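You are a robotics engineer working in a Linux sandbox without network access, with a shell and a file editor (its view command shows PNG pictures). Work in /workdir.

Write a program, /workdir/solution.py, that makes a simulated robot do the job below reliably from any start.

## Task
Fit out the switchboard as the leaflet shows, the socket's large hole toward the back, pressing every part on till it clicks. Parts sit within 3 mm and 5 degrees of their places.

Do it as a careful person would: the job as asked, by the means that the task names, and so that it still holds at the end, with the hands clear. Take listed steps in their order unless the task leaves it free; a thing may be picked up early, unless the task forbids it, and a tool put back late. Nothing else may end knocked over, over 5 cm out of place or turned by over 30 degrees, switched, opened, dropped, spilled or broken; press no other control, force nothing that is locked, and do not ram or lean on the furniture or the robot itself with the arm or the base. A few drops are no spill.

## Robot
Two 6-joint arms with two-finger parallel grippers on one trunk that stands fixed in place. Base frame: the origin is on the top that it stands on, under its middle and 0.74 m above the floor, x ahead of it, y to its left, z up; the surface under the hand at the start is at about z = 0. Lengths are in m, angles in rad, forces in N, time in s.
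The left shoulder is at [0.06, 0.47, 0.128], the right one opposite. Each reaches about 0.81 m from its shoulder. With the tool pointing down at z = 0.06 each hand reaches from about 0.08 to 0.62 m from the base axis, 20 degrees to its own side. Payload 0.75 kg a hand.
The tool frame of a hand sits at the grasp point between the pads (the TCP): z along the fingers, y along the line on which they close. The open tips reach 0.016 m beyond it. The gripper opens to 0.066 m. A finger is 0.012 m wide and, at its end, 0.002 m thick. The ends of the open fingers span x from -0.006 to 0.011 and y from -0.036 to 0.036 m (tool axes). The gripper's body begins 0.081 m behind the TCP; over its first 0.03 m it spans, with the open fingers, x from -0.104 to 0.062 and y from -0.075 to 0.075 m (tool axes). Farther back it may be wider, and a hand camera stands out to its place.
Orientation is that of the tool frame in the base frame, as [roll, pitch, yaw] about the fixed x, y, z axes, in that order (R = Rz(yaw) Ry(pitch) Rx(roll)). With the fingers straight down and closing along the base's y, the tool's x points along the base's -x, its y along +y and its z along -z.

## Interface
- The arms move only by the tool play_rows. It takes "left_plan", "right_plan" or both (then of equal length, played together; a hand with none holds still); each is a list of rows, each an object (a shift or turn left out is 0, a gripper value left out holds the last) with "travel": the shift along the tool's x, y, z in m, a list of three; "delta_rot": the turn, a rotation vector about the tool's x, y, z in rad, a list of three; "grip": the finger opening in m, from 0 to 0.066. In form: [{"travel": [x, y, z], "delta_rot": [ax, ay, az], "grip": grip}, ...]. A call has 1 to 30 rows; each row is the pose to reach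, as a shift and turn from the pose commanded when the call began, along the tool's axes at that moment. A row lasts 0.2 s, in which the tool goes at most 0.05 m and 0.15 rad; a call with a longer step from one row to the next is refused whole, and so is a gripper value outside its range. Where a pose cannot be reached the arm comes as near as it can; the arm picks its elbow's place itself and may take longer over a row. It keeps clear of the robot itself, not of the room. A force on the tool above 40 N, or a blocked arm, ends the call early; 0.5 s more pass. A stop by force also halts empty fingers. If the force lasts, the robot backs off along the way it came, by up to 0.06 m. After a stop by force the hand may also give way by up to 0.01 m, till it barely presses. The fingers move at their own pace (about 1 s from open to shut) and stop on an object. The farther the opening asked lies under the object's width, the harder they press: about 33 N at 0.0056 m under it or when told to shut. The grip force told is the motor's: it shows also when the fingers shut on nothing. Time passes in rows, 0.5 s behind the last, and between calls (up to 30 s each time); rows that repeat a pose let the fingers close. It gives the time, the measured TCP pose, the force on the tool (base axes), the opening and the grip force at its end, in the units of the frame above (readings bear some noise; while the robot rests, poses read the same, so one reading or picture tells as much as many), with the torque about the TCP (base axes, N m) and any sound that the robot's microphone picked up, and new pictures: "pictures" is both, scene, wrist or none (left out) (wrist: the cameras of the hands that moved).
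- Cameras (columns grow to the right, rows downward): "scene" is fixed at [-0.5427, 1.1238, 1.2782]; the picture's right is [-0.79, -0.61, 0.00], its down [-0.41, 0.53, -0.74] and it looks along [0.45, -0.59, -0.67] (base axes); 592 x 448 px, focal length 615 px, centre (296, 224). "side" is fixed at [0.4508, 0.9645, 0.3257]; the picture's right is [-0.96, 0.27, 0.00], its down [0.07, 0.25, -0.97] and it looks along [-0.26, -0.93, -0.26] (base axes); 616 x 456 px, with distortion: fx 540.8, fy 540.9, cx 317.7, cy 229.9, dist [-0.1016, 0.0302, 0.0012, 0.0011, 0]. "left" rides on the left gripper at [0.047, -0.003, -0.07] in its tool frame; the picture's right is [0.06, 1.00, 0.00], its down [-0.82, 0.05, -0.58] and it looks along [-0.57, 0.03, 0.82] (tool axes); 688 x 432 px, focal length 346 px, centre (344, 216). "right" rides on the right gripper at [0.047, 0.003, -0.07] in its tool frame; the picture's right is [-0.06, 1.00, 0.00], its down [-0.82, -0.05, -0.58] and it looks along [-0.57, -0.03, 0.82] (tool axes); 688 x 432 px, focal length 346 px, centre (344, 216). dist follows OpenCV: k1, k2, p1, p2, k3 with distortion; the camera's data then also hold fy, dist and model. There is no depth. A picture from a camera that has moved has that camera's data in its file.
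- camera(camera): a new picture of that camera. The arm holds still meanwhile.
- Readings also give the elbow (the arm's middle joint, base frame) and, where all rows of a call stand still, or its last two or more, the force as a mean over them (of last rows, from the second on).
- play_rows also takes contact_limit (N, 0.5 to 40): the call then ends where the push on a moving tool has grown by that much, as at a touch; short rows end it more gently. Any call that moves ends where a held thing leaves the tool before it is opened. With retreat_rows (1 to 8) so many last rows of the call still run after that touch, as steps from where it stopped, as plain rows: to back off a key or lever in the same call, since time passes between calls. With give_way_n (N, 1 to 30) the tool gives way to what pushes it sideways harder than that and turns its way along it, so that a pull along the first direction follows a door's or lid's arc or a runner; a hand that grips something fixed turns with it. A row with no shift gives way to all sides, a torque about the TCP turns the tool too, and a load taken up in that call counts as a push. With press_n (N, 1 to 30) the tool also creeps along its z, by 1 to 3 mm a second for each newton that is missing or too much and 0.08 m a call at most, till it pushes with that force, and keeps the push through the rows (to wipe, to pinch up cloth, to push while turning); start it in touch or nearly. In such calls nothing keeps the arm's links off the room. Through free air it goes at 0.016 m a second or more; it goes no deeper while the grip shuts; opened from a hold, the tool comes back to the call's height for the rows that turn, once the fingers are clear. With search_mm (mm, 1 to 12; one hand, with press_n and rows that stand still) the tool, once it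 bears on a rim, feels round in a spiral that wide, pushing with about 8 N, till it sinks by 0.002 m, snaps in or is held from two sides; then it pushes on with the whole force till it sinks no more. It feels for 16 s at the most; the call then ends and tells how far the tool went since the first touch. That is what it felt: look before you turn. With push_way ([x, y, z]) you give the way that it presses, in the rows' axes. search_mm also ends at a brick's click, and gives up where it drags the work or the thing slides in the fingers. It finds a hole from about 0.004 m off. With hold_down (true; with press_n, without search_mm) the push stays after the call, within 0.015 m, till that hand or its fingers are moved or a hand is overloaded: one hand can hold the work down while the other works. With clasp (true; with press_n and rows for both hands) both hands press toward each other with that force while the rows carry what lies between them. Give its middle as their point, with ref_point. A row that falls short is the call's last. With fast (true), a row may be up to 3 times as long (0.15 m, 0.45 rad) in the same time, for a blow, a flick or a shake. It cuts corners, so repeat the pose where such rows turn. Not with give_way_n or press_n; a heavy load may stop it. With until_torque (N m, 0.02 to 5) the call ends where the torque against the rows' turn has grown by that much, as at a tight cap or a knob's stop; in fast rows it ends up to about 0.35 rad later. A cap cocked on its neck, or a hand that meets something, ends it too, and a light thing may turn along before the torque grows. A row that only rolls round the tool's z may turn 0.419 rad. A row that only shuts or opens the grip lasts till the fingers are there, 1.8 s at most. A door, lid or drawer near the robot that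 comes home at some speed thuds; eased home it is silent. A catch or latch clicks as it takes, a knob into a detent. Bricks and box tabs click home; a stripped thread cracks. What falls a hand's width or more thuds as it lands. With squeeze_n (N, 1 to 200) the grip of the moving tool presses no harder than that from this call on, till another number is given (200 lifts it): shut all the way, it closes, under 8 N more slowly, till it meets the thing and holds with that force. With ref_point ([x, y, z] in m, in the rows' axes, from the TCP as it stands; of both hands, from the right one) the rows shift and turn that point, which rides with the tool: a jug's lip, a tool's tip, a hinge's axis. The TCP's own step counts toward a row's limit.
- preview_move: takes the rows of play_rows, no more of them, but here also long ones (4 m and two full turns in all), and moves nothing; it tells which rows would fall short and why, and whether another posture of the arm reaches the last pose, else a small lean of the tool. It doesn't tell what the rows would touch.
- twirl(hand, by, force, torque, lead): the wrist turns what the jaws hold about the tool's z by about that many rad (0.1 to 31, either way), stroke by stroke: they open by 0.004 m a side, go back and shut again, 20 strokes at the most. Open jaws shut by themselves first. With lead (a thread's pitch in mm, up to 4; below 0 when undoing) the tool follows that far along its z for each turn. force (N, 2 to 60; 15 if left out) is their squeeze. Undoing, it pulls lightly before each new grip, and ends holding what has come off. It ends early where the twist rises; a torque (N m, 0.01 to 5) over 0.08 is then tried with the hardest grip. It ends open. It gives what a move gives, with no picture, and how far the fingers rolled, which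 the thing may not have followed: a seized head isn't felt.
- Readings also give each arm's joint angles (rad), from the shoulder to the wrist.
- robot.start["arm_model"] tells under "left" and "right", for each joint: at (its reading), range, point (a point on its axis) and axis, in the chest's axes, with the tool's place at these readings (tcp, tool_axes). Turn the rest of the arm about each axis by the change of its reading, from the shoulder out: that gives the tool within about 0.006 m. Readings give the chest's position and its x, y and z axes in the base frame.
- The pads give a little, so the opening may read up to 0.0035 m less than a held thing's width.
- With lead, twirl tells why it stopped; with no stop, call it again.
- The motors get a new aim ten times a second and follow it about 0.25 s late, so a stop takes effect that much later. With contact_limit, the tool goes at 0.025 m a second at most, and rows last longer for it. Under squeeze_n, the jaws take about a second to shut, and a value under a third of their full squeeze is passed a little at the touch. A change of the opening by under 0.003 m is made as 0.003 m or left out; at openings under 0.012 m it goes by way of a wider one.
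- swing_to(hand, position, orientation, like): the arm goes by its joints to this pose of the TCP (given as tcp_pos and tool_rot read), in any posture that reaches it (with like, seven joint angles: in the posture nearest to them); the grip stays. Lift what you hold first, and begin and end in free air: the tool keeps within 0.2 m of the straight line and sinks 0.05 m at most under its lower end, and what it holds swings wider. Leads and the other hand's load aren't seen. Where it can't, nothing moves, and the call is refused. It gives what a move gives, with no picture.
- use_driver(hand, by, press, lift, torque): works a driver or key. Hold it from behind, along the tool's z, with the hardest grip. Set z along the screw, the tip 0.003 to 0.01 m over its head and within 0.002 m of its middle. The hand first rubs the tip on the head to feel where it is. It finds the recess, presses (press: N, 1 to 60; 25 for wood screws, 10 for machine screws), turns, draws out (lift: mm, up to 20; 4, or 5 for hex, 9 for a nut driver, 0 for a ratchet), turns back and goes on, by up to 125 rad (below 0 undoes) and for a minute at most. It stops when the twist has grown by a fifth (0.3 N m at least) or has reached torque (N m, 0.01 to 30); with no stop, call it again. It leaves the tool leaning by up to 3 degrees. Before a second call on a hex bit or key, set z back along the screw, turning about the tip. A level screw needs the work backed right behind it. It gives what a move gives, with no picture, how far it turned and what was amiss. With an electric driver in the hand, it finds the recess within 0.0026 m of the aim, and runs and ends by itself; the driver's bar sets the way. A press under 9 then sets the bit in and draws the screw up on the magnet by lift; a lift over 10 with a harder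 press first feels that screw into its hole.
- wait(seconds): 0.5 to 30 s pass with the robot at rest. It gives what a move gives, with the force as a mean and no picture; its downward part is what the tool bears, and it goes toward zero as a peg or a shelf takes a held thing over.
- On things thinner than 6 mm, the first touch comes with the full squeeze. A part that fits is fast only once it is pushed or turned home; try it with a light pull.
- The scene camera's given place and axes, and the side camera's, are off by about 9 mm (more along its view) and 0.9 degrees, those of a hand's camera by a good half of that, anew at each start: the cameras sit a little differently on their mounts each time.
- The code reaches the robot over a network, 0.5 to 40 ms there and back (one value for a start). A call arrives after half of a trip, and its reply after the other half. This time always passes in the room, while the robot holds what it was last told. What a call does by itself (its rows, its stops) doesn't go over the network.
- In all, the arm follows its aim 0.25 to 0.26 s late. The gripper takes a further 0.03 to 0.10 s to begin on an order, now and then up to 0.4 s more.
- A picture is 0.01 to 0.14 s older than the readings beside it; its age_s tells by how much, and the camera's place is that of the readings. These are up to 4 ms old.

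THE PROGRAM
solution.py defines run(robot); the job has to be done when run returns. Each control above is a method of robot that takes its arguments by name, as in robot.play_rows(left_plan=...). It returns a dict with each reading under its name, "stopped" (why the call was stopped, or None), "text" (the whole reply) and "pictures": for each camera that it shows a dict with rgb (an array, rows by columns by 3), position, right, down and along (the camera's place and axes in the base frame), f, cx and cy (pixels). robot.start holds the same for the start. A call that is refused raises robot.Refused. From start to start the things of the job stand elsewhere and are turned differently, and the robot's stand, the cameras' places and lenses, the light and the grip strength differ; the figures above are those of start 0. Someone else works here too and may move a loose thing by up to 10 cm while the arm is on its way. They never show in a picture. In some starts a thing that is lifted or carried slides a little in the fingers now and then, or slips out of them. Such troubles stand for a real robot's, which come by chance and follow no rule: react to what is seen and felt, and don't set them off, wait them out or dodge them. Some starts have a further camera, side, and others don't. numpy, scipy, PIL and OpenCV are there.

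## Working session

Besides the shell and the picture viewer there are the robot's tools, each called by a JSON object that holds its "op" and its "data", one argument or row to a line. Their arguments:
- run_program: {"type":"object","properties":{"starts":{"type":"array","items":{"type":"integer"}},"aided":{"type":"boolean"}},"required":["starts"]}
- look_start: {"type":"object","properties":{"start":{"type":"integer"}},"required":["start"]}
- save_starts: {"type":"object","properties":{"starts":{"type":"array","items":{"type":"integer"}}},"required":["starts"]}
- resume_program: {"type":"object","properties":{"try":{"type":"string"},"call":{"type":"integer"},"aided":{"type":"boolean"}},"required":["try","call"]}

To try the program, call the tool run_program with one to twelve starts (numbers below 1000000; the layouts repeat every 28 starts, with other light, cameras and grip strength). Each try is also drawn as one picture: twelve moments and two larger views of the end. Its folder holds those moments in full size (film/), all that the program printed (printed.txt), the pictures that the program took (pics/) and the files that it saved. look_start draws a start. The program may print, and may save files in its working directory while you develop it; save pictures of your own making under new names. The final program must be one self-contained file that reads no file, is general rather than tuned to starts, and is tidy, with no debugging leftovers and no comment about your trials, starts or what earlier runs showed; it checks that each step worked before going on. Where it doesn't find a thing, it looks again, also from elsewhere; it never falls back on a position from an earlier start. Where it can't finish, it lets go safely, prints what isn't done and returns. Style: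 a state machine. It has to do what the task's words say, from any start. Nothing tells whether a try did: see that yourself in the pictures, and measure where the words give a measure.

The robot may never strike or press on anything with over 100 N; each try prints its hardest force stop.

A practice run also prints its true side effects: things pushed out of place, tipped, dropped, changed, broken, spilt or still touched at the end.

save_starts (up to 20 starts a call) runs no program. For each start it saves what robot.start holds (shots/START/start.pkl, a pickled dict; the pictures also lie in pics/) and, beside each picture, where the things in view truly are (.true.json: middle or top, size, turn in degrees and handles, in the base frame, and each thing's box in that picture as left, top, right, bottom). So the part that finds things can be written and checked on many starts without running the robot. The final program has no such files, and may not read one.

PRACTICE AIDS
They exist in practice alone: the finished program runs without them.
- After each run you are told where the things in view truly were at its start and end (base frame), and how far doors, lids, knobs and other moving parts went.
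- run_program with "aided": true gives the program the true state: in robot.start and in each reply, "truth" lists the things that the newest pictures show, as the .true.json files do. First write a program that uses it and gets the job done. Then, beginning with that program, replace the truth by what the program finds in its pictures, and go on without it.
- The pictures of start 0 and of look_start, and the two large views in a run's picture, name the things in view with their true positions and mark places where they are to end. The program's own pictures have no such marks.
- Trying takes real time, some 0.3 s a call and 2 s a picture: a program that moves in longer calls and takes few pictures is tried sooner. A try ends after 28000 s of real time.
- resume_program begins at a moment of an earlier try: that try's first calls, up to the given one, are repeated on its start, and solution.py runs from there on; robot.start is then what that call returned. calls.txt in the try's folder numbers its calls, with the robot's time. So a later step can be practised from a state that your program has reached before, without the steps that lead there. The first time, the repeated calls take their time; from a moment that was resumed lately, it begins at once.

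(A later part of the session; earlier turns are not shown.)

```bash
cd /workdir/dev; cat src/50_arm.py src/60_bench.py
```

```text
# ---------------------------------------------------------------- one arm

class Trouble(Exception):
    """A step did not work out."""


def down(yaw, pitch=0.0):
    """Tool axes with the fingers down; a pitch turns the hand camera toward straight down."""
    return rot(Z * yaw) @ rot(Y * (np.pi + pitch))


GIVE = np.array([3, 2.9, 3.2, 9, 9, 70]) / 1000   # how far each joint yields to 1 N m


def joint_lag(q):
    """How far a command has to lead each joint to hold it, and how much more to move it."""
    torque = gravity_torques(q)
    return (-np.array([0, 2.9, 3.2, 5, 5, 0]) * torque / 1000,
            np.array([2.5, 3.5 + 1.75 * abs(torque[1]), 8.5, 4, 5, 3.5]) / 1000)


class Arm:
    """Moves one arm to true poses in spite of its misreading, sagging and sticking joints.
    It keeps the joint angles as read (q) and as commanded (aim)."""

    def __init__(self, robot, name):
        start = robot.start
        self.robot, self.name = robot, name
        self.shoulder = (np.array(start['arm_model'][name]['point'][1]) + start['chest position']) * 1000
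        self.side = 1 if name == 'left' else -1
        self.errors = USUAL_ERRORS
        self.clicked = False
        self.note(start)
        self.aim = self.q
        picture = start['pictures'][name]
        axes = Rotation.from_matrix(np.array([picture[key] for key in ('right', 'down', 'along')]).T).as_matrix()
        self.mount = inv(self.as_read(self.q)) @ pose(np.array(picture['position']) * 1000, axes)
        self.cast = colour_cast([picture])

    def note(self, reply):
        axes = Rotation.from_euler('xyz', reply[self.name + '_tool_rot']).as_matrix()
        q = joints_for(self.shoulder, pose(np.array(reply[self.name + '_tcp_pos']) * 1000, axes))
        self.q = self.q if q is None else q
        self.opening = reply[self.name + '_opening'] * 1000
        self.force = np.array(reply[self.name + '_wrist_force'])
        heard = str(reply.get('heard'))
        self.clicked = (self.clicked or 'snap' in heard or 'click' in heard) and 'pop' not in heard
        if reply.get('heard'): log('   heard', reply['heard'])  # dev

    def as_read(self, q):
        return link_frames(self.shoulder, q)[-1]

    def tool_at(self, q):
        return true_tool(self.shoulder, q, self.errors)

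    @property
    def tool(self):
        return self.tool_at(self.q)

    def bearing(self, point):
        return np.arctan2(point[1] - self.shoulder[1], point[0] - self.shoulder[0])

    def room(self, q):
        """How far a posture is from the joints' limits, from swinging the elbow out beside the robot,
        and from folding the gripper's motor against the upper arm."""
        q, fold = q.tolist(), 1
        overhang = -300 * math.sin(q[1]) * math.sin(q[0]) * self.side + 46 * abs(math.cos(q[0]))
        if q[2] > 2.1 and abs(q[5]) > 1.2:
            frames = link_frames(self.shoulder, q)
            fold = (np.hypot(*carry(inv(frames[1]) @ frames[-1], GRIP_MOTOR)[:2]) - 172) / 300
        return min((128 - overhang) / 150, fold, 2 * (1.2 - q[1]), (q[2] - 0.35) / 2, 1.9 - abs(q[3]),
                   q[4] - 0.3, 2.18 - q[4], 3.0 - abs(q[5]))

    def room_at(self, T, opening=None):
        """The same for a tool pose; the hand also has to stay off the arm's foot."""
        q = joints_for(self.shoulder, T)
        if q is None:
            return -1
        q, foot = q - self.errors[:6], 1
        if apart(T[:, 3], self.shoulder) < 250:
            hand = carry(self.as_read(q), hand_points(round(opening or self.opening))[:, :3])
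            x, y, z = (hand - (*self.shoulder[:2], 60)).T
            foot = (np.hypot(np.maximum(np.hypot(x, y) - 68, 0), z).min() - 46) / 150
        return min(self.room(q), foot)

    def above(self, T, height):
        """A pose straight over T; beside the arm's foot, back along the fingers instead."""
        return moved(T, height * (-T[:3, 2] if apart(T[:, 3], self.shoulder) < 185 else Z))

    def joints(self, T):
        """The joint readings at which the tool truly is at T."""
        if self.room_at(T) < -0.02:
            raise Trouble(f'the {self.name} arm does not reach there')
        q = joints_for(self.shoulder, T)
        return q - misreading(q, self.errors)

    def drawn_in(self, q, share):
        """A posture on the way from q to one with the hand upright, high and at an easy distance."""
        easy = joints_for(self.shoulder, pose(self.shoulder + (300, 0, 110), down(0)))
        return q + share * (np.r_[q[0], easy[1:5], q[5]] - q)

    def route(self, start, end, pace=30):
        """Joint angles from start to end, about `pace` mm apart, the tool's height changing evenly."""
        first, last = self.as_read(start), self.as_read(end)
        swing = abs(end - start)
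        count = int(max(swing @ (600, 600, 500, 200, 200, 0) / 50, np.linalg.norm(gap(first, last)[:3]) / pace,
                        (swing[[0, 3, 4, 5]].sum() + abs((end - start)[1:3].sum())) / 0.125)) + 1
        steps = []
        for share in np.arange(1, count + 1) / count:
            q = start + (end - start) * share
            T = self.as_read(q)
            T[2, 3] = first[2, 3] + (last[2, 3] - first[2, 3]) * share
            level = joints_for(self.shoulder, T)
            steps.append(q if level is None or level[2] < 0.35 or self.room(level) < min(self.room(q), 0) else level)
        return steps

    def play(self, aims, grip=None):
        """Commands these joint angles, with rows in between where they lie far apart."""
        poses = [self.as_read(self.aim)]
        for aim in aims:
            step = gap(poses[-1], self.as_read(aim))
            count = int(max(np.linalg.norm(step[:3]) / 48, np.linalg.norm(step[3:]) / 0.145)) + 1
            poses += [moved(poses[-1], *(step * (k + 1) / count).reshape(2, 3)) for k in range(count)]
        fingers = {} if grip is None else {'grip': min(grip, WIDE) / 1000}
        for first in range(0, len(poses) - 1, 30):
            steps = [inv(poses[first]) @ T for T in poses[first + 1:first + 31]]
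            rows = [{'travel': (T[:3, 3] / 1000).tolist(), 'delta_rot': rotvec(T[:3, :3]).tolist(), **fingers}
                    for T in steps]
            reply = self.robot.play_rows(**{self.name + '_plan': rows})
            self.note(reply)
            if reply['stopped'] or 'out of reach' in reply['text']:
                log('   STOP', reply['stopped'], reply['text'][:400])  # dev
                self.aim = self.q
                raise Trouble(f'the {self.name} arm was stopped')
        self.aim = aims[-1]

    def follow(self, path, grip=None):
        """Leads the joints along a path, each command ahead of it by what the joint lags."""
        hold, slip = joint_lag(self.q)
        aims, reached, lead = [], self.q, np.clip(self.aim - self.q - hold, -2 * slip, 2 * slip)
        for q in path:
            hold, slip = joint_lag(q)
            way = np.sign(q - reached) * (abs(q - reached) > 0.0012)
            stiff = (way * lead > slip) & (abs(q - self.q) < 0.015)
            lead, reached = np.where((way == 0) | stiff, lead, way * slip), np.where(way == 0, reached, q)
            aims.append(reached + hold + lead)
        before = (self.q, self.aim)  # dev
        self.play(aims + aims[-1:], grip)
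        moves(self.name, *before, path, aims, self.q)  # dev

    def go(self, T, within=np.inf, pace=30, grip=None):
        """Moves the tool to a pose nearby, and corrects it a few times if it isn't within so many mm."""
        for _ in range(4):
            self.follow(self.route(self.q, self.joints(T), pace), grip)
            miss = gap(self.tool, T)
            if np.linalg.norm(miss * (1, 1, 0.4, 0, 0, 0)) < within:
                break

    def rise(self, height, pace=15):
        """Up as far as the arm can, by that much at most."""
        for share in (1, 0.75, 0.5, 0.25):
            if self.room_at(self.above(self.tool, height * share)) > -0.02:
                return self.go(self.above(self.tool, height * share), pace=pace)

    def bear_down(self, T, force):
        """Leads the tool down to T, and loads the joints so that it pushes straight down with so many N."""
        q = self.joints(T)
        *frames, tool = link_frames(self.shoulder, q)
        torque = np.array([np.cross(tool[:3, 3] - frame[:3, 3], -Z * force / 1000) @ frame[:3, :3] @ axis
                           for frame, (axis, _) in zip(frames, LINKS)])
        hold, slip = joint_lag(q)
        way = np.clip((self.joints(moved(T, -Z)) - q) / 0.0006, -1, 1)
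        self.play([q + hold + way * slip + GIVE * torque] * 2)

    def relax(self):
        self.play([self.q + joint_lag(self.q)[0]] * 2)

    def grip(self, opening):
        self.play([self.aim] * 2, opening)

    def reset_aim(self):
        """Makes the commanded pose known again; the hand has to be in free air."""
        aim = self.q + joint_lag(self.q)[0]
        T = self.as_read(aim)
        self.note(self.robot.swing_to(hand=self.name, position=(T[:3, 3] / 1000).tolist(),
                                      orientation=Rotation.from_matrix(T[:3, :3]).as_euler('xyz').tolist()))
        self.aim = aim

    def picture(self):
        return self.robot.camera(camera=self.name)['pictures'][self.name]

    def view(self):
        view = View(self.picture(), self.tool @ self.mount, self.cast)
        cover_fingers(view, self.tool, self.opening)
        return view

    def viewpoints(self, point, distance, yaw, pitch):
        """Tool poses whose camera has a point at that distance, clear of the fingers; the nearest
        to the given yaw and pitch first."""
        changes = itertools.product(range(-180, 180, 15), range(-40, 41, 5))
        for more_yaw, more_pitch in sorted(changes, key=lambda c: np.hypot(c[0] / 3, c[1])):
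            axes = down(yaw + more_yaw * DEG, pitch + more_pitch * DEG)
            T = pose(point - axes @ (self.mount[:3, 3] + distance * (rot(-Y * 18 * DEG) @ Z)), axes)
            if self.room_at(T) > 0.03:
                yield T


# ---------------------------------------------------------------- the table and what is on it

CELL = 5
MAP = np.dstack([*np.mgrid[0:621:CELL, -620:621:CELL], np.full((125, 249), 3)])   # points on the table
GROUND_HEIGHTS = (0, 6)   # of the table, and of the boards on it
SHEET = Shape().block(rect(100, 420, 50), 0, 282, 'white')   # the leaflet's stand, from the middle of its foot
SHEET_LEAN = turn(Y * 20 * DEG)
BREADTH = 600             # the hands stay within this of the robot's middle


class Obstacles:
    """Tells how near the hand comes to shapes at their poses, to the table and to the robot's own body."""

    def __init__(self, things, pillars):
        blocks = [(T @ pose((low + high) / 2), (high - low) / 2) for shape, T in things for low, high in shape.bounds]
        self.poses, self.halves = (np.array(column) for column in zip(*blocks))
        self.spans = (abs(self.poses[:, :3, :3]) * self.halves[:, None]).sum(2)
        self.pillars = pillars

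    def distances(self, points):
        """From each point to the nearest thing; beyond 40 mm it is not told exactly."""
        middles = self.poses[:, :3, 3]
        near = ((middles - self.spans < points.max(0) + 40) & (middles + self.spans > points.min(0) - 40)).all(1)
        local = (points - middles[near, None]) @ self.poses[near, :3, :3]
        x, y, z = points.T
        return np.min([(abs(local) - self.halves[near, None]).max(2).min(0, initial=40), BREADTH - abs(y),
                       *(np.maximum(np.hypot(x - a, y - b) - radius, z - top) for a, b, radius, top in self.pillars)], 0)

    def clearance(self, tool, points):
        """The least distance that the points (in the tool frame) keep beyond their margins."""
        world, margins = carry(tool, points[:, :3]), points[:, 3]
        return (np.minimum(self.distances(world), world[:, 2] + 4 - margins / 3) - margins).min()


class Bench:
    """What is known of the box, the loose parts, the leaflet and the bare ground between them."""

    def __init__(self, shoulders):
        self.shoulders = shoulders
        self.pillars = [(0, 0, 35, 500)] + [(x, y, *size) for x, y, _ in shoulders for size in ((106, 85), (70, 170))]
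        self.box = pose((270, 0, BOX_HEIGHT), rot(-Z * np.pi / 2))   # where the search for it begins
        self.sheet = pose((390, 0, 0)) @ SHEET_LEAN                  # kept clear of until it is seen
        self.done = []
        self.loose = []
        self.fallen = set()   # kinds that may lie in any way
        self.ground = np.full((2, *MAP.shape[:2]), np.nan)

    @property
    def board(self):
        return board(tuple(self.done))

    @property
    def level_box(self):
        return pose((*self.box[:2, 3], BOX_HEIGHT), rot(Z * heading(self.box)))

    @property
    def missing(self):
        return [kind for step, (kind, _) in enumerate(LEAFLET) if step not in self.done]

    def lacks(self, kind):
        return sum(part.kind == kind for part in self.loose) < self.missing.count(kind)

    @property
    def ways(self):
        return ways_to_lie(self.missing, self.fallen)

    def obstacles(self, parts=True, but=None):
        loose = [(SHAPES[part.kind], part.T) for part in self.loose if parts and part is not but]
        return Obstacles([(self.board, self.level_box), (SHEET, self.sheet)] + loose, self.pillars)

    def map_ground(self, view):
        points = MAP.reshape(-1, 3)
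        pixels = view.pixels(points)
        seen = view.sees(pixels) & (np.linalg.norm(points - view.camera[:3, 3], axis=1) < 480)
        columns, rows = pixels[seen].round().astype(int).T
        new, known = view.likeness[:2, rows, columns], self.ground.reshape(2, -1)
        known[:, seen] = np.where(np.isnan(known[:, seen]), new, (known[:, seen] + new) / 2)

    def find_sheet(self):
        """Finds the leaflet as the long straight-edged patch that hides the table behind the box."""
        bare, best = np.nan_to_num(self.ground.sum(0) - 0.5).astype(np.float32), 0.1
        around = np.dstack(np.mgrid[-260:261:CELL, -260:261:CELL])
        for yaw in np.arange(-24, 25, 2) * DEG:
            x, y = (around @ rot(Z * yaw)[:2, :2]).transpose(2, 0, 1)
            weights = ((abs(x) < 40) & (abs(y) < 240)) * np.where((x > 0) & (abs(y) < 210), -1, 1)
            scores = cv2.filter2D(bare, -1, (weights / abs(weights).sum()).astype(np.float32),
                                  borderType=cv2.BORDER_CONSTANT) * (MAP[..., 0] > 330)
            if scores.max() > best:
                best, (x, y, _) = scores.max(), MAP.reshape(-1, 3)[scores.argmax()]
                self.sheet = pose((x, y, 0), rot(Z * yaw)) @ SHEET_LEAN
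        log('   sheet', self.sheet[:2, 3], heading(self.sheet) / DEG, best)  # dev

    def masked(self, view):
        """The view with the box, the leaflet and the robot's feet left out."""
        view.cover_shape(self.board, self.level_box)
        view.cover(carry(self.sheet, raised(rect(1, 430), 0, 150)))
        for x, y, foot, column in [(0, 0, 90, 70)] + [(x, y, 196, 123) for x, y, _ in self.shoulders]:
            view.cover(raised(disc(foot, x, y), 0, 10))
            view.cover(raised(disc(column, x, y), 0, 120))
        return view

    def on_box(self, point):
        x, y, z = carry(inv(self.level_box), point)
        return abs(x) < 110 and abs(y) < 88 and z > -15

    def box_as_ground(self, view):
        """The view with the box counted as ground wherever it looks as it should."""
        painted = view.paint(self.board, self.level_box, 0, view.blind.shape[::-1])
        view.ground = np.where(painted, np.take_along_axis(view.likeness, painted[None], 0)[0], view.ground)
        return view

    def is_possible(self, part):
        """Whether a part can lie like that: on the box it rests on something, and not inside a mounted part."""
        points = carry(part.T, np.vstack([lattice(*piece, 5) for piece in SHAPES[part.kind].bounds]))
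        distances = self.obstacles(parts=False).distances(points)
        return not self.on_box(part.middle) or distances.min() < 5 and (distances[points[:, 2] > BOX_HEIGHT] > -3).all()

    def take_stock(self, views, centre=None, radius=np.inf):
        """Brings the list of loose parts up to date, as far as the views show the table round a point."""
        fixed = self.obstacles(parts=False)

        def within(point):
            x, y, _ = carry(inv(self.sheet @ inv(SHEET_LEAN)), point)
            on_table = 20 < point[0] < 540 and abs(point[1]) < 560 and (x < 0 or abs(y) > 235)
            near = centre is None or apart(point, centre) < radius
            return on_table and near and fixed.distances(raised(point[None], 10))[0] > 3

        def gone(part):
            pieces = SHAPES[part.kind].bounds
            for view in views:
                pixels = view.pixels(carry(part.T, np.vstack([lattice(*piece, 8) for piece in pieces])))
                columns, rows = pixels[view.sees(pixels)].round().astype(int).T
                if len(rows) > 0.6 * len(pixels) and view.ground[rows, columns].mean() > 0.7:
                    return True
            return False

        found = [part for view in views for part in find_parts(view, self.ways, within)]
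        self.loose = distinct(found + [part for part in self.loose if not gone(part)])

    def free_places(self, but):
        """Points on flat, bare ground, each with how far that reaches round it; the roomiest first."""
        points = MAP.reshape(-1, 3) * (1, 1, 3)
        clear = (self.obstacles(but=but).distances(points) > 3).reshape(MAP.shape[:2])
        bare = [ndimage.median_filter(np.nan_to_num(ground), 3) > 0.55 for ground in self.ground]
        rooms = np.array([ndimage.distance_transform_edt(np.pad(one & clear, 1))[1:-1, 1:-1] * CELL for one in bare])
        room = rooms.max(0) * (MAP[..., 0] > 90) * (MAP[..., 0] < 390) * (abs(MAP[..., 1]) < 420)
        for x, y, _ in self.shoulders:
            room *= np.hypot(MAP[..., 0] - x, MAP[..., 1] - y) > 240
        places = []
        while room.max() >= 35 and len(places) < 14:
            at = np.unravel_index(room.argmax(), room.shape)
            places.append((np.array([*MAP[at][:2], GROUND_HEIGHTS[rooms[:, at[0], at[1]].argmax()]]), room[at]))
            room[np.linalg.norm(MAP - MAP[at], axis=2) < 65] = 0
        return places
```

```bash
cd /workdir/dev; cat src/70_plan.py src/35_search.py
```

```text
# ---------------------------------------------------------------- choosing grips

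@dataclass
class Grasp:
    T: np.ndarray     # the tool in the part's frame
    width: float
    cost: float       # how poor a hold it is
    seating: float    # and how poor for seating the part


def face_piece(kind):
    """The lowest and highest corner of the piece that a part is held by."""
    return SHAPES[kind].bounds[0 if kind in ('knob', 'frame') else 1]


def seating_cost(kind, T, grace=0.0):
    """A part is seated with the fingers at its ends and the hand nearly straight over it."""
    lean = np.arccos(np.clip(-T[2, 2], -1, 1))
    return (lean / (12 * DEG)) ** 2 if lean < 27 * DEG + grace and (kind == 'knob' or abs(T[1, 1]) > 0.9) else np.inf


@cache
def grasps_for(kind):
    """The grips on a part's face piece, from all sides; in need, also from face to back."""
    shape = SHAPES[kind]
    level, grasps = face_piece(kind)[1][2] / 2, []
    if kind == 'knob':
        ways = [(pose(Z * level, rot(Z * spin * DEG)), shape.size[1], 0) for spin in range(0, 180, 30)]
    else:
        ways = [(pose(Z * level), shape.size[1], 0)]
    if kind not in ('knob', 'frame'):
        ways += [(pose(Z * level, rot(Z * np.pi / 2)), shape.size[0], 3),
                 (pose(shape.middle, rot(X * np.pi / 2)), shape.size[2], 6)]
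    for (centre, width, cost), flip, pitch in itertools.product(ways, (0, np.pi), np.arange(-180, 180, 7.5) * DEG):
        depth = 0.4 * level - 3 * abs(np.sin(pitch)) if abs(pitch) < 27 * DEG and not cost else 4.0
        T = centre @ pose(axes=down(flip, pitch)) @ pose((-2.2, 0, depth - TIP))
        grasps.append(Grasp(T, width, cost, seating_cost(kind, T)))
    return grasps


def clamped(hold, grasp):
    """A part's pose in the tool frame once the fingers have centred and squared it."""
    ideal = inv(grasp.T)
    miss = gap(ideal, hold)
    return moved(ideal, miss[:3] * (1, 0, 1), miss[3:] * (0, 1, 0))


def turns_alike(kind):
    """The turns about its face's normal after which a part looks the same."""
    return np.arange(0, 360, {'socket': 360, 'knob': 15}.get(kind, 180)) * DEG


class Planner:
    """Finds the cheapest series of moves that takes a part to its seat. Where one move can't do it,
    the part is set down on the way: to stand it up, to turn it, or for the other hand."""

    EXTRA_MOVE = 12

    def __init__(self, bench, arms, part, step, shunned):
        self.bench, self.arms, self.part, self.shunned = bench, arms, part, shunned
        self.grasps = grasps_for(part.kind)
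        self.pointing = np.array([grasp.T[:3, 2] for grasp in self.grasps])
        self.obstacles = bench.obstacles(but=part)
        self.seats = [spun(bench.level_box @ LEAFLET[step][1], angle) for angle in turns_alike(part.kind)]

    def cost(self, arm, T, grasp):
        """What it costs to have the hand at a part that stands at T."""
        tool = T @ grasp.T
        if -tool[2, 2] < np.cos(56 * DEG) or apart(T[:, 3], arm.shoulder) > 740:
            return np.inf
        opening = grasp.width + 6
        room = min(arm.room_at(tool, opening), arm.room_at(arm.above(tool, 45), opening) + 0.02)
        clear = self.obstacles.clearance(tool, hand_points(opening)) if room > 0.03 else -np.inf
        if clear < -1.5:
            return np.inf
        failures = sum(name == arm.name and np.linalg.norm(gap(tool, other) * (1, 1, 1, 100, 100, 100)) < 30
                       for name, other in self.shunned)
        return (np.arccos(min(-tool[2, 2], 1)) / (30 * DEG)) ** 2 + 0.3 / room + 5 * np.exp(-clear / 3) + 5 * failures

    def costs(self, T):
        costs = np.full((len(self.arms), len(self.grasps)), np.inf)
        for k in np.flatnonzero(self.pointing @ T[2, :3] < -0.5):
            costs[:, k] = [self.cost(arm, T, self.grasps[k]) + self.grasps[k].cost for arm in self.arms]
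        return costs

    def seating(self, arm, grasp):
        """The cost of seating the part out of this grip, and the way round to do it."""
        if np.isinf(grasp.seating):
            return np.inf, None
        return min(((self.cost(arm, T, grasp) + grasp.seating, T) for T in self.seats), key=lambda way: way[0])

    @cached_property
    def finishing(self):
        return np.array([[self.seating(arm, grasp)[0] for grasp in self.grasps] for arm in self.arms])

    @cached_property
    def stages(self):
        """Poses to set the part down in, the costs of all grips there, and the cost from there to the end."""
        kind = self.part.kind
        lying = tilt(self.part.T) > 45 * DEG
        needed = np.linalg.norm(SHAPES[kind].size[:2]) / 2 * (0.7 if kind == 'frame' else 1) + 8
        poses = [laid(kind, rest, yaw, place) for place, room in self.bench.free_places(self.part) if room > needed
                 for rest in rests(kind)[:1 + lying] for yaw in range(0, 30 if kind == 'knob' and rest[2, 2] > 0.9 else 360, 30)]
        costs = np.array([self.costs(T) for T in poses]).reshape(-1, *self.finishing.shape)
        onward = self.finishing
        for _ in range(3):
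            rest = (costs + onward).min((1, 2), initial=np.inf) + self.EXTRA_MOVE
            onward = np.minimum(self.finishing, (costs + rest[:, None, None]).min(0, initial=np.inf))
        return poses, onward, rest

    def first_grip(self):
        """The arm and the grasp to begin with."""
        here = self.costs(self.part.T)
        total = here + self.finishing
        if total.min() > self.EXTRA_MOVE + 6:
            total = here + self.stages[1]
        if np.isinf(total.min()):
            raise Trouble(f'no grip on the {self.part.kind} leads to its place')
        arm, grasp = np.unravel_index(total.argmin(), total.shape)
        log('   plan cost %.1f (here %.1f, direct %.1f)' % (total.min(), here[arm, grasp], (here + self.finishing).min()))  # dev
        return self.arms[arm], self.grasps[grasp]

    def destination(self, arm, grasp, may_seat=True):
        """Where to take the part that is held like this, and whether that is its seat."""
        cost, seat = self.seating(arm, grasp) if may_seat else (np.inf, None)
        if cost > self.EXTRA_MOVE + 3:
            poses, _, rest = self.stages
            totals = [self.cost(arm, T, grasp) + min(onward, 1000) for T, onward in zip(poses, rest)]
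            if min(totals, default=np.inf) < cost:
                return poses[np.argmin(totals)], False
        if np.isinf(cost):
            raise Trouble(f'there is no place to take the {self.part.kind} to')
        return seat, True


def nudge(window, shape, T, steps, axes=(X, Y, Z)):
    """Turns a shape about its middle, step by step, as long as it matches the window better."""
    best = window.match(shape, T)
    for step, axis in itertools.product(steps, axes):
        for sign in (1, -1):
            spin = pose(shape.middle) @ turn(axis * step * sign) @ pose(-shape.middle)
            tried = window.match(shape, best[2] @ spin)
            if tried[0] > best[0]:
                best = tried
                break
    return best


def find_box(view, guess, shape):
    """The box's pose in a view, searched for widely round the guess; None if it isn't seen."""
    window = Window(view, guess[:3, 3], 260, 0.4)
    tries = [window.match(shape, moved(guess, Z * rise, Z * yaw * DEG))
             for yaw in range(-40, 41, 5) for rise in (-20, 0, 20)]
    best, best_met = None, 0.55
    for _, _, T in sorted(tries, key=lambda found: -found[0])[:4]:
        T = nudge(window, shape, T, (4 * DEG, 2 * DEG))[2]
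        T = fit_edges(shape, T, [view], (20, 20, 20, 5, 5, 5), 16)[0]
        for pockets in (0, -1, 1):
            found, met = fit_edges(shape, T @ pose(X * pockets * PITCH), [view], (9, 9, 9, 3, 3, 3), 6)
            if met > best_met:
                best, best_met = found, met
        if best_met > 0.75:
            break
    log('   find_box %.2f' % best_met)  # dev
    return best


@dataclass(eq=False)
class Sighting:
    kind: str
    T: np.ndarray
    score: float      # how well its colours fit, in mm2
    share: float      # and as a share of the best possible
    met: float = 0.0  # the share of its edges met in a near view
    failures: int = 0   # tries to pick it up

    @property
    def middle(self):
        return carry(self.T, SHAPES[self.kind].middle)


KEY_COLOURS = {'main': 'red', 'switch': 'white', 'bell': 'white', 'neon': 'black', 'base': 'black', 'regulator': 'grey',
               'socket': 'ivory', 'knob': 'black', 'carrier': 'white', 'frame': 'gold'}


@cache
def rests(kind):
    """A part's axes when it stands upright, and when it lies on a side, on its face, on an end."""
    side, end = np.radians((90, 90) if kind in ('knob', 'carrier', 'frame') else (84, 77))
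    return [np.eye(3), rot(Y * side), rot(Y * np.pi), rot(X * end)][:1 if kind == 'frame' else 4]


def ways_to_lie(kinds, fallen):
    """Each kind with the ways in which it is looked for; one that has fallen may lie in any way."""
    return [(kind, rest) for kind in sorted(set(kinds)) for rest in rests(kind)[:4 if kind in fallen else 2]]


def laid(kind, rest, yaw, point):
    """A part's pose with its middle over a point on the ground."""
    shape, R = SHAPES[kind], rot(Z * yaw * DEG) @ rest
    return pose(point - np.r_[R[:2] @ shape.middle, (shape.corners @ R[2]).min()], R)


def resting_poses(kind, rest, point):
    """The same at all headings that look different."""
    last = 360 if abs(rest[2, 2]) < 0.9 or kind == 'socket' else 1 if kind == 'knob' else 180
    return [laid(kind, rest, yaw, point) for yaw in range(0, last, 6 if kind == 'frame' else 18)]


def explanations(view, point, ways, slide, expected=None):
    """The best ways to explain by its colours what the view shows round a point on the ground."""
    tries, windows = [], {}
    for kind, rest in ways:
        large = kind == 'frame'
        if large not in windows:
            windows[large] = Window(view, point + Z * 12, *((150, 0.6, 3 * slide) if large else (48, 0.8, slide)))
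        window = windows[large]
        if (window.gain(PALETTE.index(KEY_COLOURS[kind])) > 0.3).sum() >= 80 * window.per_mm ** 2:
            matches = (window.match(SHAPES[kind], T) for T in resting_poses(kind, rest, point))
            tries.append((*max(matches, key=lambda match: match[0]), kind))
    found = []
    for rank, (_, _, T, kind) in enumerate(sorted(tries, key=lambda match: -match[0])):
        if rank < 3 or kind == expected:
            steps = np.array((3, 1.5) if kind == 'frame' else (12, 8, 4)) * DEG
            score, share, T = nudge(windows[kind == 'frame'], SHAPES[kind], T, steps)
            found.append(Sighting(kind, T, score, share))
    return sorted(found, key=lambda part: -part.score)


def spots(view, weight, blur, level):
    """The points on the ground under the peaks of a map of the picture, highest first."""
    small = cv2.resize(weight * (view.blind == 0), None, fx=0.5, fy=0.5, interpolation=cv2.INTER_AREA)
    sigma = blur * view.focal / view.camera[2, 3] / 2
    smooth = cv2.GaussianBlur(small, (0, 0), sigma, borderType=cv2.BORDER_CONSTANT)
    rows, columns = np.nonzero((smooth == ndimage.maximum_filter(smooth, int(3 * sigma) + 1)) & (smooth > level))
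    order = np.argsort(-smooth[rows, columns])
    return [view.point_at((2 * columns[k], 2 * rows[k]), 15) - Z * 12 for k in order]


def find_parts(view, ways, within):
    """The loose parts that a view shows at points that pass the test `within`. Each clear find is
    left out of the view, so that its neighbours stand out."""
    found, tried, blind = [], [], view.blind.copy()
    gold = view.likeness[PALETTE.index('gold')]
    for large, weight, blur, level in [(True, gold, 30, 0.06)] + 2 * [(False, (1 - view.ground) * (1 - 0.7 * gold), 7, 0.5)]:
        for point in spots(view, weight, blur, level):
            if not within(point) or not large and any(apart(point, other) < 12 for other in tried):
                continue
            tried += [] if large else [point]
            for part in explanations(view, point, [way for way in ways if (way[0] == 'frame') == large], 30)[:1]:
                if part.share > 0.25 and within(part.middle):
                    found.append(part)
                    if part.share > 0.5 or large and part.share > 0.35:
                        view.cover_shape(SHAPES[part.kind], part.T)
    view.blind = blind
    return distinct(found)


def same_thing(a, b):
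    if a.kind == b.kind == 'frame':
        return (abs(carry(inv(a.T), b.middle)[:2]) < (140, 45)).all()
    return 'frame' not in (a.kind, b.kind) and apart(a.middle, b.middle) < 20


def distinct(sightings):
    """Of several sightings of one thing, the best."""
    kept = []
    for one in sorted(sightings, key=lambda part: -part.score):
        if not any(same_thing(other, one) for other in kept):
            kept.append(one)
    return kept


def spun(T, angle):
    return T @ turn(Z * angle)


def settled(part):
    """The pose that a part has if it lies flat on level ground; None if it is far from any such."""
    for rest, way in itertools.product(rests(part.kind), (1, -1)):
        up = part.T[:3, :3] @ (rest[2] * (way, way, 1))
        if up[2] > np.cos(28 * DEG):
            axes = rot(unit(np.cross(up, Z)) * np.arccos(min(up[2], 1))) @ part.T[:3, :3]
            return pose(part.middle, axes) @ pose(-SHAPES[part.kind].middle)
    return None


def refine(view, part):
    """A part's likely poses, fitted to its edges in a near view, each with its merit."""
    shape = SHAPES[part.kind]
    window = Window(view, part.middle, 110 if part.kind == 'frame' else 40, 1.5, 4)
    for T in (spun(part.T, k * np.pi / 2) for k in range({'socket': 4, 'regulator': 2}.get(part.kind, 1))):
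        fits = [(1.0, fit) for fit in edge_fits(shape, T, [view], (4, 4, 4, 10, 10, 6), 16)]
        flat = settled(Sighting(part.kind, T, 0, 0))
        if flat is not None:
            fits += [(1.15, fit) for fit in edge_fits(shape, flat, [view], (3, 3, 3, 0.3, 0.3, 5))]
        for weight, (_, T, met) in fits:
            score, share, _ = window.match(shape, T)
            if met > 0.45 and share > 0.12:
                yield weight * score * met * explained(shape, T, view) ** 0.7, Sighting(part.kind, T, score, share, met)


def examine(view, point, ways, expected, possible):
    """What a near view shows at a point, judged by both colours and edges; None if nothing fits."""
    fits = [(merit * (1.1 if part.kind == expected else 1), part)
            for rough in explanations(view, point, ways, 16, expected) if rough.share > 0.1
            for merit, part in refine(view, rough) if possible(part)]
    log('   examine', *{p.kind + ' t%.0f' % round(tilt(p.T) / DEG, -1): '%s t%.0f %.0f %.2f;' % (p.kind, tilt(p.T) / DEG, m, p.met) for m, p in sorted(fits, key=lambda f: f[0])[-25:]}.values())  # dev
    return max(fits, key=lambda fit: fit[0], default=(0, None))[1]


def find_strays(view, kind, points):
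    """The likeliest poses, each with its merit, for a part that has fallen near one of these points."""
    ways = ways_to_lie([kind], [kind])
    rough = distinct([part for point in points for part in explanations(view, point, ways, 30)])
    return [fit for part in rough[:4] for fit in refine(view, part)]


def askew(change, axes):
    """Whether a turn is one that parallel pads, closing along the second of these axes, would not allow."""
    return np.linalg.norm(np.cross(change[3:], axes[:, 1])) > 4 * DEG


def find_held(view, shape, T, axes, doubt):
    """A part in the fingers: its pose, and the share of its edges met. It is taken to be within some
    mm (doubt) of T, and square to the pads, unless it clearly isn't."""
    def merit(fit):
        change = gap(T, fit[1])
        stayed = 1 / (1 + (np.linalg.norm(change[:3]) / doubt) ** 4)
        return explained(shape, fit[1], view) * fit[2] * (1 + stayed * (0.15 + 0.2 / (1 + np.linalg.norm(change[3:] / DEG) ** 2)))

    starts = [(moved(T, spin=axes[:, 1] * pitch * DEG), free) for pitch, free in ((0, 0.12), (0, 4), (-12, 4), (12, 4))]
    fits = [fit for start, free in starts for fit in edge_fits(shape, start, [view], (2, 0.4, 1.5, 0.25, free, 0.25), 14, axes)]
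    fits += [fit for fit in edge_fits(shape, T, [view], (3, 2, 3, 8, 8, 8), 20, axes) if askew(gap(T, fit[1]), axes)]
    return max(fits, key=merit)[1:]


def recognise(view, kind, T):
    """Which of the parts of this size the view shows at T, and whether it is turned against T."""
    window = Window(view, carry(T, SHAPES[kind].middle), SHAPES[kind].size.max(), 1.5, 1)
    ways = [(other, quarters) for other in SHAPES if (SHAPES[other].size[:2] == SHAPES[kind].size[:2]).all()
            for quarters in range(4 if other == 'socket' else 1)]
    return max(ways, key=lambda way: window.match(SHAPES[way[0]], spun(T, way[1] * np.pi / 2))[0] + 50 * (way == (kind, 0)))
```

```bash
cd /workdir/dev; cat sm.py; grep -nE "peck|edge|near|hold|TROUBLE|unclicked|seated|== |box" ../runs/024_start10/notes.txt | grep -n "" | sed -n '1,5p'; grep -n "does not enter" ../runs/024_start10/notes.txt
```

```text
import sys,re,glob
# per step: calls, pecks, presses, set-downs, troubles
for d in sorted(glob.glob('/workdir/runs/%s*'%sys.argv[1])):
    out=[];cur=None;S={}
    for l in open(d+'/notes.txt'):
        m=re.match(r'\[(\d+)\] == (\w+) (\d+) (\w+)',l)
        if m:
            cur=S.setdefault((int(m[3]),m[4]),{});cur[m[2]]=cur.get(m[2],0)+1;last=m[2]
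            w=re.search(r'wall=(\d+)',l)[1]
    print(d[14:],last,w,' '.join('%s:%s'%(k[1][:3],''.join(c+str(v[n]) for c,n,lo in(('i','INSERT',1),('p','PRESS',1),('d','SET_DOWN',0),('T','TAMP',0),('R','RECOVER',0),('S','SURVEY',k[0]==0)) if v.get(n,0)>lo)) for k,v in S.items()))
1:1:[0] == CALIBRATE 0 main left t=0 wall=0
2:4:[16]    find_box 0.85
3:5:[16]    box [279.1  12.4  33.2]
4:6:[18]    find_box 0.97
5:7:[18]    box [279.5   8.8  39.1]
417:[569] TROUBLE the switch does not enter
```

```bash
cd /workdir/dev; sed -n 350,470p ../runs/024_start10/notes.txt | cut -c1-170
```

```text
[459] == ALIGN 6 switch left t=0 wall=872
[461]    hold [ 0.2  0.  -0.5 -0.   0.1  0.1] 0.94 | true switch [-5.6 -1.8  0.2] t1 y90
[461]    box [ 0.   0.3  0.6  0.  -0.1  0.1] 0.82
[461] == INSERT 6 switch left t=0 wall=880
[463]    hold [ 0.  -0.  -0.1  0.   0.1  0.1] 0.95 | true switch [-5.4 -2.   0.5] t2 y90
[463]    box [-0.3 -0.2  0.2 -0.1  0.1 -0.1] 0.85
[465]    near [3.  3.6]
[468]    near [2.  1.3]
[471]    near [2.6 0.4]
[472]    peck [-0.5 -0.2] [ 2.9  1.6 15. ] from [ 0.2 -2.4 18.5  1.7  0.1 -0.1] [ 2.7 -9.5  2. ]
[473] == INSERT 6 switch left t=826 wall=903
[475]    hold [ 0.  -0.  -0.1 -0.   0.1  0.1] 0.95 | true switch [-5.4 -1.3  0.3] t2 y90
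[475]    box [ 0.2  0.   0.4 -0.1  0.1  0. ] 0.81
[477]    near [6.1 2.2]
[480]    near [2.2 1.8]
[483]    near [3.7 1.6]
[484]    peck [-1.  -0.6] [ 3.6  2.4 14.8] from [ 1.  -3.1 17.8  1.3  0.2 -0. ] [ 1.8 -5.6 -0.4]
[485] == INSERT 6 switch left t=840 wall=927
[487]    hold [-0.  -0.   0.  -0.   0.1  0.1] 0.91 | true switch [-5.5 -1.6  0.1] t2 y90
[487]    box [-0.3  0.2  0.5 -0.   0.1  0. ] 0.85
[489]    near [2.7 1.8]
[492]    near [4.1 3.1]
[495]    near [3.  2.1]
[496]    peck [-1.3 -0.9] [ 3.4  1.9 16.4] from [ 1.2 -2.1 20.1  1.6  0.  -0.1] [ 4.3 -9.9  0. ]
[497] == INSERT 6 switch left t=855 wall=950
[499]    hold [ 0.   0.  -0.1  0.   0.1  0.1] 0.96 | true switch [-5.1 -2.   0.9] t2 y90
[499]    box [ 0.4 -0.   0.2 -0.1  0.3 -0. ] 0.82
[501]    near [4.7 0.5]
[504]    near [0.8 1.6]
[507]    near [2.3 3.5]
[508]    peck [-2.  -1.2] [ 1.6  3.3 14.9] from [ 2.2 -0.7 15.6  1.5  0.1  0.4] [ 2.6 -8.2  2.6]
[509] == INSERT 6 switch left t=870 wall=975
[511]    hold [-0.1 -0.   0.2  0.   0.1  0.1] 0.96 | true switch [-5.9 -2.2  0.9] t1 y90
[511]    box [-0.1  0.   0.3 -0.   0.3  0. ] 0.85
[513]    near [2.1 3.1]
[516]    near [3.2 3.3]
[519]    near [3.4 2.2]
[520]    peck [-2.  -1.7] [ 2.4  2.1 14.2] from [ 0.6 -1.8 25.1  0.7 -0.3  0.1] [ 1.9 -4.  14. ]
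[521] == INSERT 6 switch left t=885 wall=1001
[523]    hold [ 0.1  0.  -0.2  0.   0.1  0.1] 0.97 | true switch [-5.1 -2.2  0.4] t2 y90
[523]    box [-0.  -0.2  0.1 -0.   0.2  0. ] 0.85
[525]    near [2.6 2.6]
[528]    near [2.8 4.1]
[531]    near [2.2 1. ]
[532]    peck [-2. -2.] [ 2.   0.2 16.1] from [-1.  -0.6 17.   1.7  0.2 -0.1] [ 2.6 -6.4 -0.3]
[533] == INSERT 6 switch left t=900 wall=1029
[535]    hold [-0.1 -0.   0.1  0.   0.   0.1] 0.94 | true switch [-5.1 -2.3  0.7] t1 y90
[535]    box [-0.   0.2  0.3  0.   0.1 -0. ] 0.80
[537]    near [3.6 2.4]
[540]    near [3.6 1.8]
[543]    near [4.7 1.6]
[544]    peck [-2. -2.] [ 3.4 -0.  14.4] from [-0.4 -3.1 27.4  0.3 -0.1 -0.1] [-2.1  2.4  6.3]
[545] == INSERT 6 switch left t=916 wall=1056
[547]    hold [ 0.  -0.  -0.   0.   0.   0.1] 0.95 | true switch [-5.2 -1.6  0.6] t1 y90
[547]    box [ 0.2 -0.2  0.4 -0.   0.1  0. ] 0.86
[549]    near [4.3 2.2]
[552]    near [2.5 1.4]
[555]    near [3.6 1.1]
[556]    peck [-2. -2.] [ 3.1  1.5 15.5] from [-0.9 -2.  16.4  1.4  0.4  0.3] [ 0.9 -4.6 -0.3]
[557] == INSERT 6 switch left t=930 wall=1079
[559]    hold [-0.   0.   0.1  0.   0.   0.1] 0.96 | true switch [-5.5 -2.2  0.2] t1 y90
[559]    box [-0.3  0.3  0.4 -0.   0.2 -0. ] 0.84
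[561]    near [4.3 1.4]
[564]    near [2.7 3.7]
[567]    near [2.6 0.8]
[568]    peck [-2. -2.] [ 2.4  0.2 14.5] from [-1.2 -1.  17.8  1.7  0.4  0.4] [ 2.8 -8.7  2.4]
[569] == INSERT 6 switch left t=944 wall=1103
[569] TROUBLE the switch does not enter
[569] == RECOVER 6 switch left t=944 wall=1103
[571] == CARRY 6 switch left t=947 wall=1107
[572]    hold [-0.   0.   0.1 -0.  -0.   0. ] 0.95 | true switch [-5.8 -1.5  1.2] t1 y90
[572] == SET_DOWN 6 switch left t=0 wall=1112
[574]    hold [ 0.1 -0.  -0.1 -0.  -0.2 -0. ] 0.90 | true switch [-4.3 -1.3 -0.2] t0 y0
[576]    put down [ 0.8 -1.4  0.1 -0.1 -0.2  0. ] [0.5 0.6 9.4]
[580] == INSPECT 6 switch left t=963 wall=1132
[582]    examine carrier t21 12109 0.58; bell t0 29598 0.83; switch t0 73692 0.98;
[582]    close switch [176.2  68.8  14.8] tilt 0 share 0.87 met 0.98 | true switch [-5.2 -0.8 -0.8] t0 y0
[582]    plan cost 3.0 (here 0.4, direct 3.0)
[582] == PICK 6 switch left t=0 wall=1136
[584]    second look [-2.  -0.1  0.4 -0.  -1.  -0. ] 0.92
[587]    at grasp [-0.3  0.7 -0.8  0.2  0.1 -0. ] 59.0
[588]    width 43.9 45.0
[589] == CARRY 6 switch left t=979 wall=1148
[590]    hold [ 1.4  0.1  0.6 -0.  -1.5  0. ] 0.92 | true switch [-5.  -0.9 -0.3] t0 y0
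[590] == ALIGN 6 switch left t=0 wall=1149
[592]    hold [ 0.2  0.1 -0.4 -0.   0.1  0.1] 0.90 | true switch [-5.1 -1.8  0.2] t1 y90
[592]    box [ 0.2 -0.4  0.7 -0.1 -0.1 -0.1] 0.82
[592] == INSERT 6 switch left t=0 wall=1157
[594]    hold [ 0.3  0.2 -0.9 -0.   0.1  0.1] 0.94 | true switch [-5.3 -2.4 -0.3] t2 y90
[594]    box [0.1 0.2 0.4 0.1 0.1 0.1] 0.83
[596]    near [0.7 0.7]
[597]    peck [-0.5 -0.2] [ 0.4 -0.4 11.3] from [ 0.4 -0.6 17.6  1.5  0.  -0. ] [-0.4 -1.6  5.4]
[598]    edge 0 [0.3 0.  5.8] [ 2.2 -2.8  9.7]
[599] == PRESS 6 switch left t=993 wall=1171
[600]    push 0 [-0.3  0.   5.5 -0.3  0.  -0.2] [-1.4  2.5 10.7]
[601]    push 4 [ 0.   0.3  4.8 -0.3  0.  -0.2] [-1.4  2.6 13.6]
[602]    push 8 [-0.2 -0.1  4.4 -0.3 -0.1 -0.2] [-1.8  1.2 15.8]
[603]    heard snap
[603]    push 12 [ 0.1  0.   0.6 -0.1  0.  -0.2] [ 0.2  0.6 17.8]
[607] == VERIFY 6 switch left t=1001 wall=1181
[609]    box [-0.1 -0.   0.9 -0.1 -0.1 -0.1] 0.88
[609]    seated [ 0.1 -0.2 -0.1  0.1  0.2  0.2] 0.97 | true switch [-5.6 -1.9 -0.6] t0 y90
[609] == CHOOSE 6 switch left t=0 wall=1184
[609] == INSPECT 7 switch left t=0 wall=1184
[611]    examine switch t58 37450 0.67; bell t0 41157 0.79; bell t5 37448 0.83; switch t43 54523 0.83; switch t0 104750 0.99;
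[611]    close switch [354.1 157.3  20.4] tilt 0 share 0.89 met 0.99 | true switch [-6.1 -2.3 -0.4] t0 y-90
[611]    plan cost 3.3 (here 0.5, direct 3.3)
[611] == PICK 7 switch left t=0 wall=1188
[613]    second look [-0.  -0.6 -0.1 -0.6 -0.  -0. ] 0.96
[616]    at grasp [ 1.  -0.7 -0.9 -0.   0.2  0.2] 59.0
[617]    width 43.9 45.0
[618] == CARRY 7 switch left t=1016 wall=1199
[619]    hold [-0.4  0.1  0.6 -0.1 -0.4  0.2] 0.96 | true switch [-5.9 -1.8  0.9] t0 y-90
[619] == ALIGN 7 switch left t=0 wall=1200
[621]    hold [ 0.3 -0.1 -0.9 -0.1  0.1  0.2] 0.91 | true switch [-5.8 -1.6 -0.1] t1 y-90
[621]    box [ 0.1 -0.2  0.5  0.  -0.2  0. ] 0.81
[621] == INSERT 7 switch left t=0 wall=1206
[623]    hold [-0.3 -0.1  0.9 -0.   1.   0.2] 0.95 | true switch [-4.7 -1.7  0.9] t2 y-90
[623]    box [-0.3  0.3  0.4 -0.  -0.  -0. ] 0.74
[625]    near [ 0.7 -1.5]
[628]    near [ 0.1 -0. ]
```

```bash
cd /workdir/dev; cat rec.py; ls ../runs/024_start10 | head -30; sed -n 300,350p ../runs/024_start10/notes.txt | cut -c1-170
```

```text
# ---- development only ----
import pickle, time, traceback, os, copy
UNITS = np.array([1, 1, 1, 57.3, 57.3, 57.3])
NAMES={'red main switch':'main','white switch module':'switch','green bell push':'bell','orange neon indicator':'neon','black fuse base':'base','grey fan regulator':'regulator','three pin socket module':'socket','black regulator knob':'knob','china fuse carrier':'carrier','gold cover frame':'frame'}
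RESUME = None
STOP_AT = lambda f, s: time.time() - T0 > 4200
class Recorder:
    def __init__(s, robot):
        s._r = robot; s.start = robot.start; s.Refused = robot.Refused; s.last = robot.start; s.seen = robot.start.get('truth', [])
        s._f = open('log.pkl', 'wb'); s.n = 0; s.base = 0; s.put('start', {}, robot.start)
    def put(s, name, k, r):
        r = dict(r)
        if 'pictures' in r: r['pictures'] = {c: {**p, 'rgb': cv2.imencode('.png', p['rgb'])[1]} for c, p in r['pictures'].items() if c in ('left', 'right')}
        r['wall'] = time.time(); r['call'] = s.base + s.n; pickle.dump((name, k, r), s._f); s._f.flush(); s.n += 1
    def __getattr__(s, name):
        def call(**k):
            r = getattr(s._r, name)(**k)
            if name != 'preview_move': s.put(name, k, r); s.last = r
            if r.get('truth'): s.seen = r['truth']
            return r
        return call
_log = None
def log(*a):
    global _log
    if _log is None: _log = open('notes.txt', 'w'); np.set_printoptions(suppress=True, linewidth=200, precision=1)
    _print('[%d]' % (REC.base + REC.n - 1), *a, file=_log, flush=True)
_print = print
def truth(part):
    c = [t for t in REC.seen if t['name'] in NAMES]
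    if not c: return ''
    t = min(c, key=lambda t: np.linalg.norm(np.array(t['centre']) * 1e3 - part.middle))
    return '| true %s %s t%d y%d' % (NAMES[t['name']], np.array(t['centre']) * 1e3 - part.middle, t['tilt'], t['yaw'])
T0 = time.time()
def checkpoint(f, state):
    log('==', state.name, f.step, LEAFLET[f.step][0], f.arm.name, 't=%.0f wall=%.0f' % (REC.last.get('t', 0), time.time() - T0))
    os.makedirs('states', exist_ok=True)
    d = {k: v for k, v in vars(f).items() if k not in ('robot', 'arms', 'arm', 'bench', 'part', 'planner', 'grasp')}
    pickle.dump(dict(state=state.name, f=d, arms=[{k: v for k, v in vars(a).items() if k != 'robot'} for a in f.arms], arm=f.arms.index(f.arm),
        bench={k: v for k, v in vars(f.bench).items() if k != 'loose'}, loose=[vars(p) for p in f.bench.loose], part=f.part and vars(f.part),
        index=f.bench.loose.index(f.part) if f.part in f.bench.loose else None, grasp=f.grasp and vars(f.grasp)), open('states/%d_%s.pkl' % (REC.base + REC.n - 1, state.name), 'wb'))
    if STOP_AT and STOP_AT(f, state): raise KeyboardInterrupt
def restore(robot, path):
    d = pickle.load(open(path, 'rb')); f = Fitter.__new__(Fitter); f.robot = robot; vars(f).update(d['f']); f.arms = []
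    for v in d['arms']: a = Arm.__new__(Arm); vars(a).update(v); a.robot = robot; f.arms.append(a)
    f.arm = f.arms[d['arm']]; f.bench = Bench([a.shoulder for a in f.arms]); vars(f.bench).update(d['bench']); f.bench.loose = [Sighting(**v) for v in d['loose']]
    f.part = f.bench.loose[d['index']] if d['index'] is not None else d['part'] and Sighting(**d['part']); f.grasp = d['grasp'] and Grasp(**d['grasp'])
    f.planner = f.part and Planner(f.bench, f.arms, f.part, f.step, f.shunned)
    return f, State[d['state']]
def run(robot):
    global REC
    REC = Recorder(robot)
    try:
        if RESUME:
            REC.base = int(os.path.basename(RESUME).split('_')[0]); f, state = restore(REC, RESUME); resumed(f, state)
        else: main(REC)
    except KeyboardInterrupt: pass
    except Exception:
        log(traceback.format_exc()); print(traceback.format_exc()[-600:])
def resumed(f, state): f.run(state)
def moves(*a):
    with open('moves.pkl', 'ab') as f: pickle.dump((REC.base + REC.n - 1, *a), f)
calls.txt
film
film.png
log.pkl
moves.pkl
notes.txt
pics
printed.txt
solution.py
states
[392]    peck [-1.9 -1.4] [ 0.8  2.6 14.7] from [ 1.3  2.3 15.1  0.7  0.2  0.4] [ 3.6 -5.4  3.4]
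[393] == INSERT 5 socket left t=702 wall=751
[395]    hold [ 0.   0.  -0.1  0.1  0.  -0.1] 0.84 | true socket [-5.1 -1.6 -0.7] t1 y-90
[395]    box [-0.2 -0.2  0.7 -0.1 -0.  -0.1] 0.81
[397]    near [2.4 0.1]
[400]    near [1.4 2.3]
[403]    near [4.7 0.6]
[404]    peck [-2.  -1.9] [ 2.1  0.8 14.9] from [-1.3 -2.7 18.6 -0.2  0.6  0.4] [ 3.8 -6.1  2.7]
[405] == INSERT 5 socket left t=717 wall=770
[407]    hold [ 0.1  0.1 -0.3  0.  -0.1 -0. ] 0.88 | true socket [-6.  -1.5 -1.3] t1 y-90
[407]    box [-0.1  0.2  0.7 -0.1  0.  -0. ] 0.82
[409]    near [2.6 3.1]
[412]    near [0.3 0.7]
[413]    peck [-2. -2.] [ 0.3 -0.  12. ] from [-1.3  1.7 16.   0.3  0.1 -0.1] [-0.8  1.8  2.3]
[413] == PRESS 5 socket left t=727 wall=782
[414]    push 0 [ 0.2 -0.4  4.1  0.3  0.3  0.2] [-2.4  4.8  2.3]
[415]    push 0 [ 0.4 -0.5  1.6  0.4  0.4  0.1] [-2.8  8.  13.8]
[416]    push 0 [ 0.4 -0.4  1.5  0.4  0.4  0.1] [-3.7  6.2 13.5]
[417]    push 4 [ 0.4 -0.5  1.4  0.4  0.3  0.1] [-2.5  7.  13.2]
[418]    push 8 [ 0.4 -0.5  1.3  0.4  0.3  0. ] [-3.8  7.8 16.3]
[419]    push 12 [ 0.4 -0.4  1.2  0.4  0.4  0.1] [-4.4  9.  17.1]
[420]    heard snap
[420]    push 16 [ 0.3 -0.2 -0.1  0.5  0.5  0. ] [-5.5 10.3 20.6]
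[424] == VERIFY 5 socket left t=738 wall=797
[426]    box [ 0.2  0.1  0.9 -0.1 -0.2  0.1] 0.84
[426]    seated [-0.1 -0.  -0.6  0.4  0.  -0.1] 0.84 | true socket [-5.8 -1.5 -0.2] t0 y-90
[426] == CHOOSE 5 socket left t=0 wall=799
[426] == INSPECT 6 switch left t=0 wall=799
[428]    examine knob t92 7165 0.59; bell t89 51316 0.76; bell t84 61467 0.71; switch t84 95259 0.86;
[428]    close switch [289.3 393.4  17. ] tilt 84 share 0.86 met 0.86 | true switch [-7.3 -2.4  0. ] t84 y-86
[428]    plan cost 21.4 (here 2.5, direct inf)
[428] == PICK 6 switch left t=0 wall=813
[430]    second look [ 0.3  1.2  0.1  1.9 -0.6  0.1] 0.95
[434]    at grasp [-1.  -0.3 -0.2  0.1  0.1 -0.1] 59.0
[435]    width 43.9 45.0
[436] == CARRY 6 switch left t=766 wall=831
[437]    hold [ 0.6 -0.1  0.5  0.1 -0.1 -0.4] 0.96 | true switch [-6.9 -3.7 -0.3] t84 y-86
[437] == SET_DOWN 6 switch left t=0 wall=832
[440]    hold [ 1.  -0.   0.4  0.  -1.9 -0.3] 0.95 | true switch [-4.4  0.7 -2.1] t4 y151
[442]    put down [ 1.8 -3.9  3.1 -0.3 -0.3 -0.1] [-0.1 -0.1 11.7]
[446] == INSPECT 6 switch left t=784 wall=852
[449]    examine carrier t21 10992 0.48; bell t0 39450 0.81; switch t0 96845 0.98;
[449]    close switch [123.   98.1  14.9] tilt 0 share 0.88 met 0.98 | true switch [-5.  -0.1 -0.9] t0 y151
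[449]    plan cost 3.0 (here 0.4, direct 3.0)
[449] == PICK 6 switch left t=0 wall=860
[451]    second look [ 1.8 -0.8  0.1  0.5  0.9  0.1] 0.89
[456]    at grasp [ 1.6 -0.6  1.3 -0.3 -0.   0.2] 59.0
[457]    width 43.9 45.0
[458] == CARRY 6 switch left t=806 wall=871
[459]    hold [ 1.3  0.   1.1 -0.  -1.7  0. ] 0.93 | true switch [-5.6 -0.5  0.2] t0 y151
[459] == ALIGN 6 switch left t=0 wall=872
```

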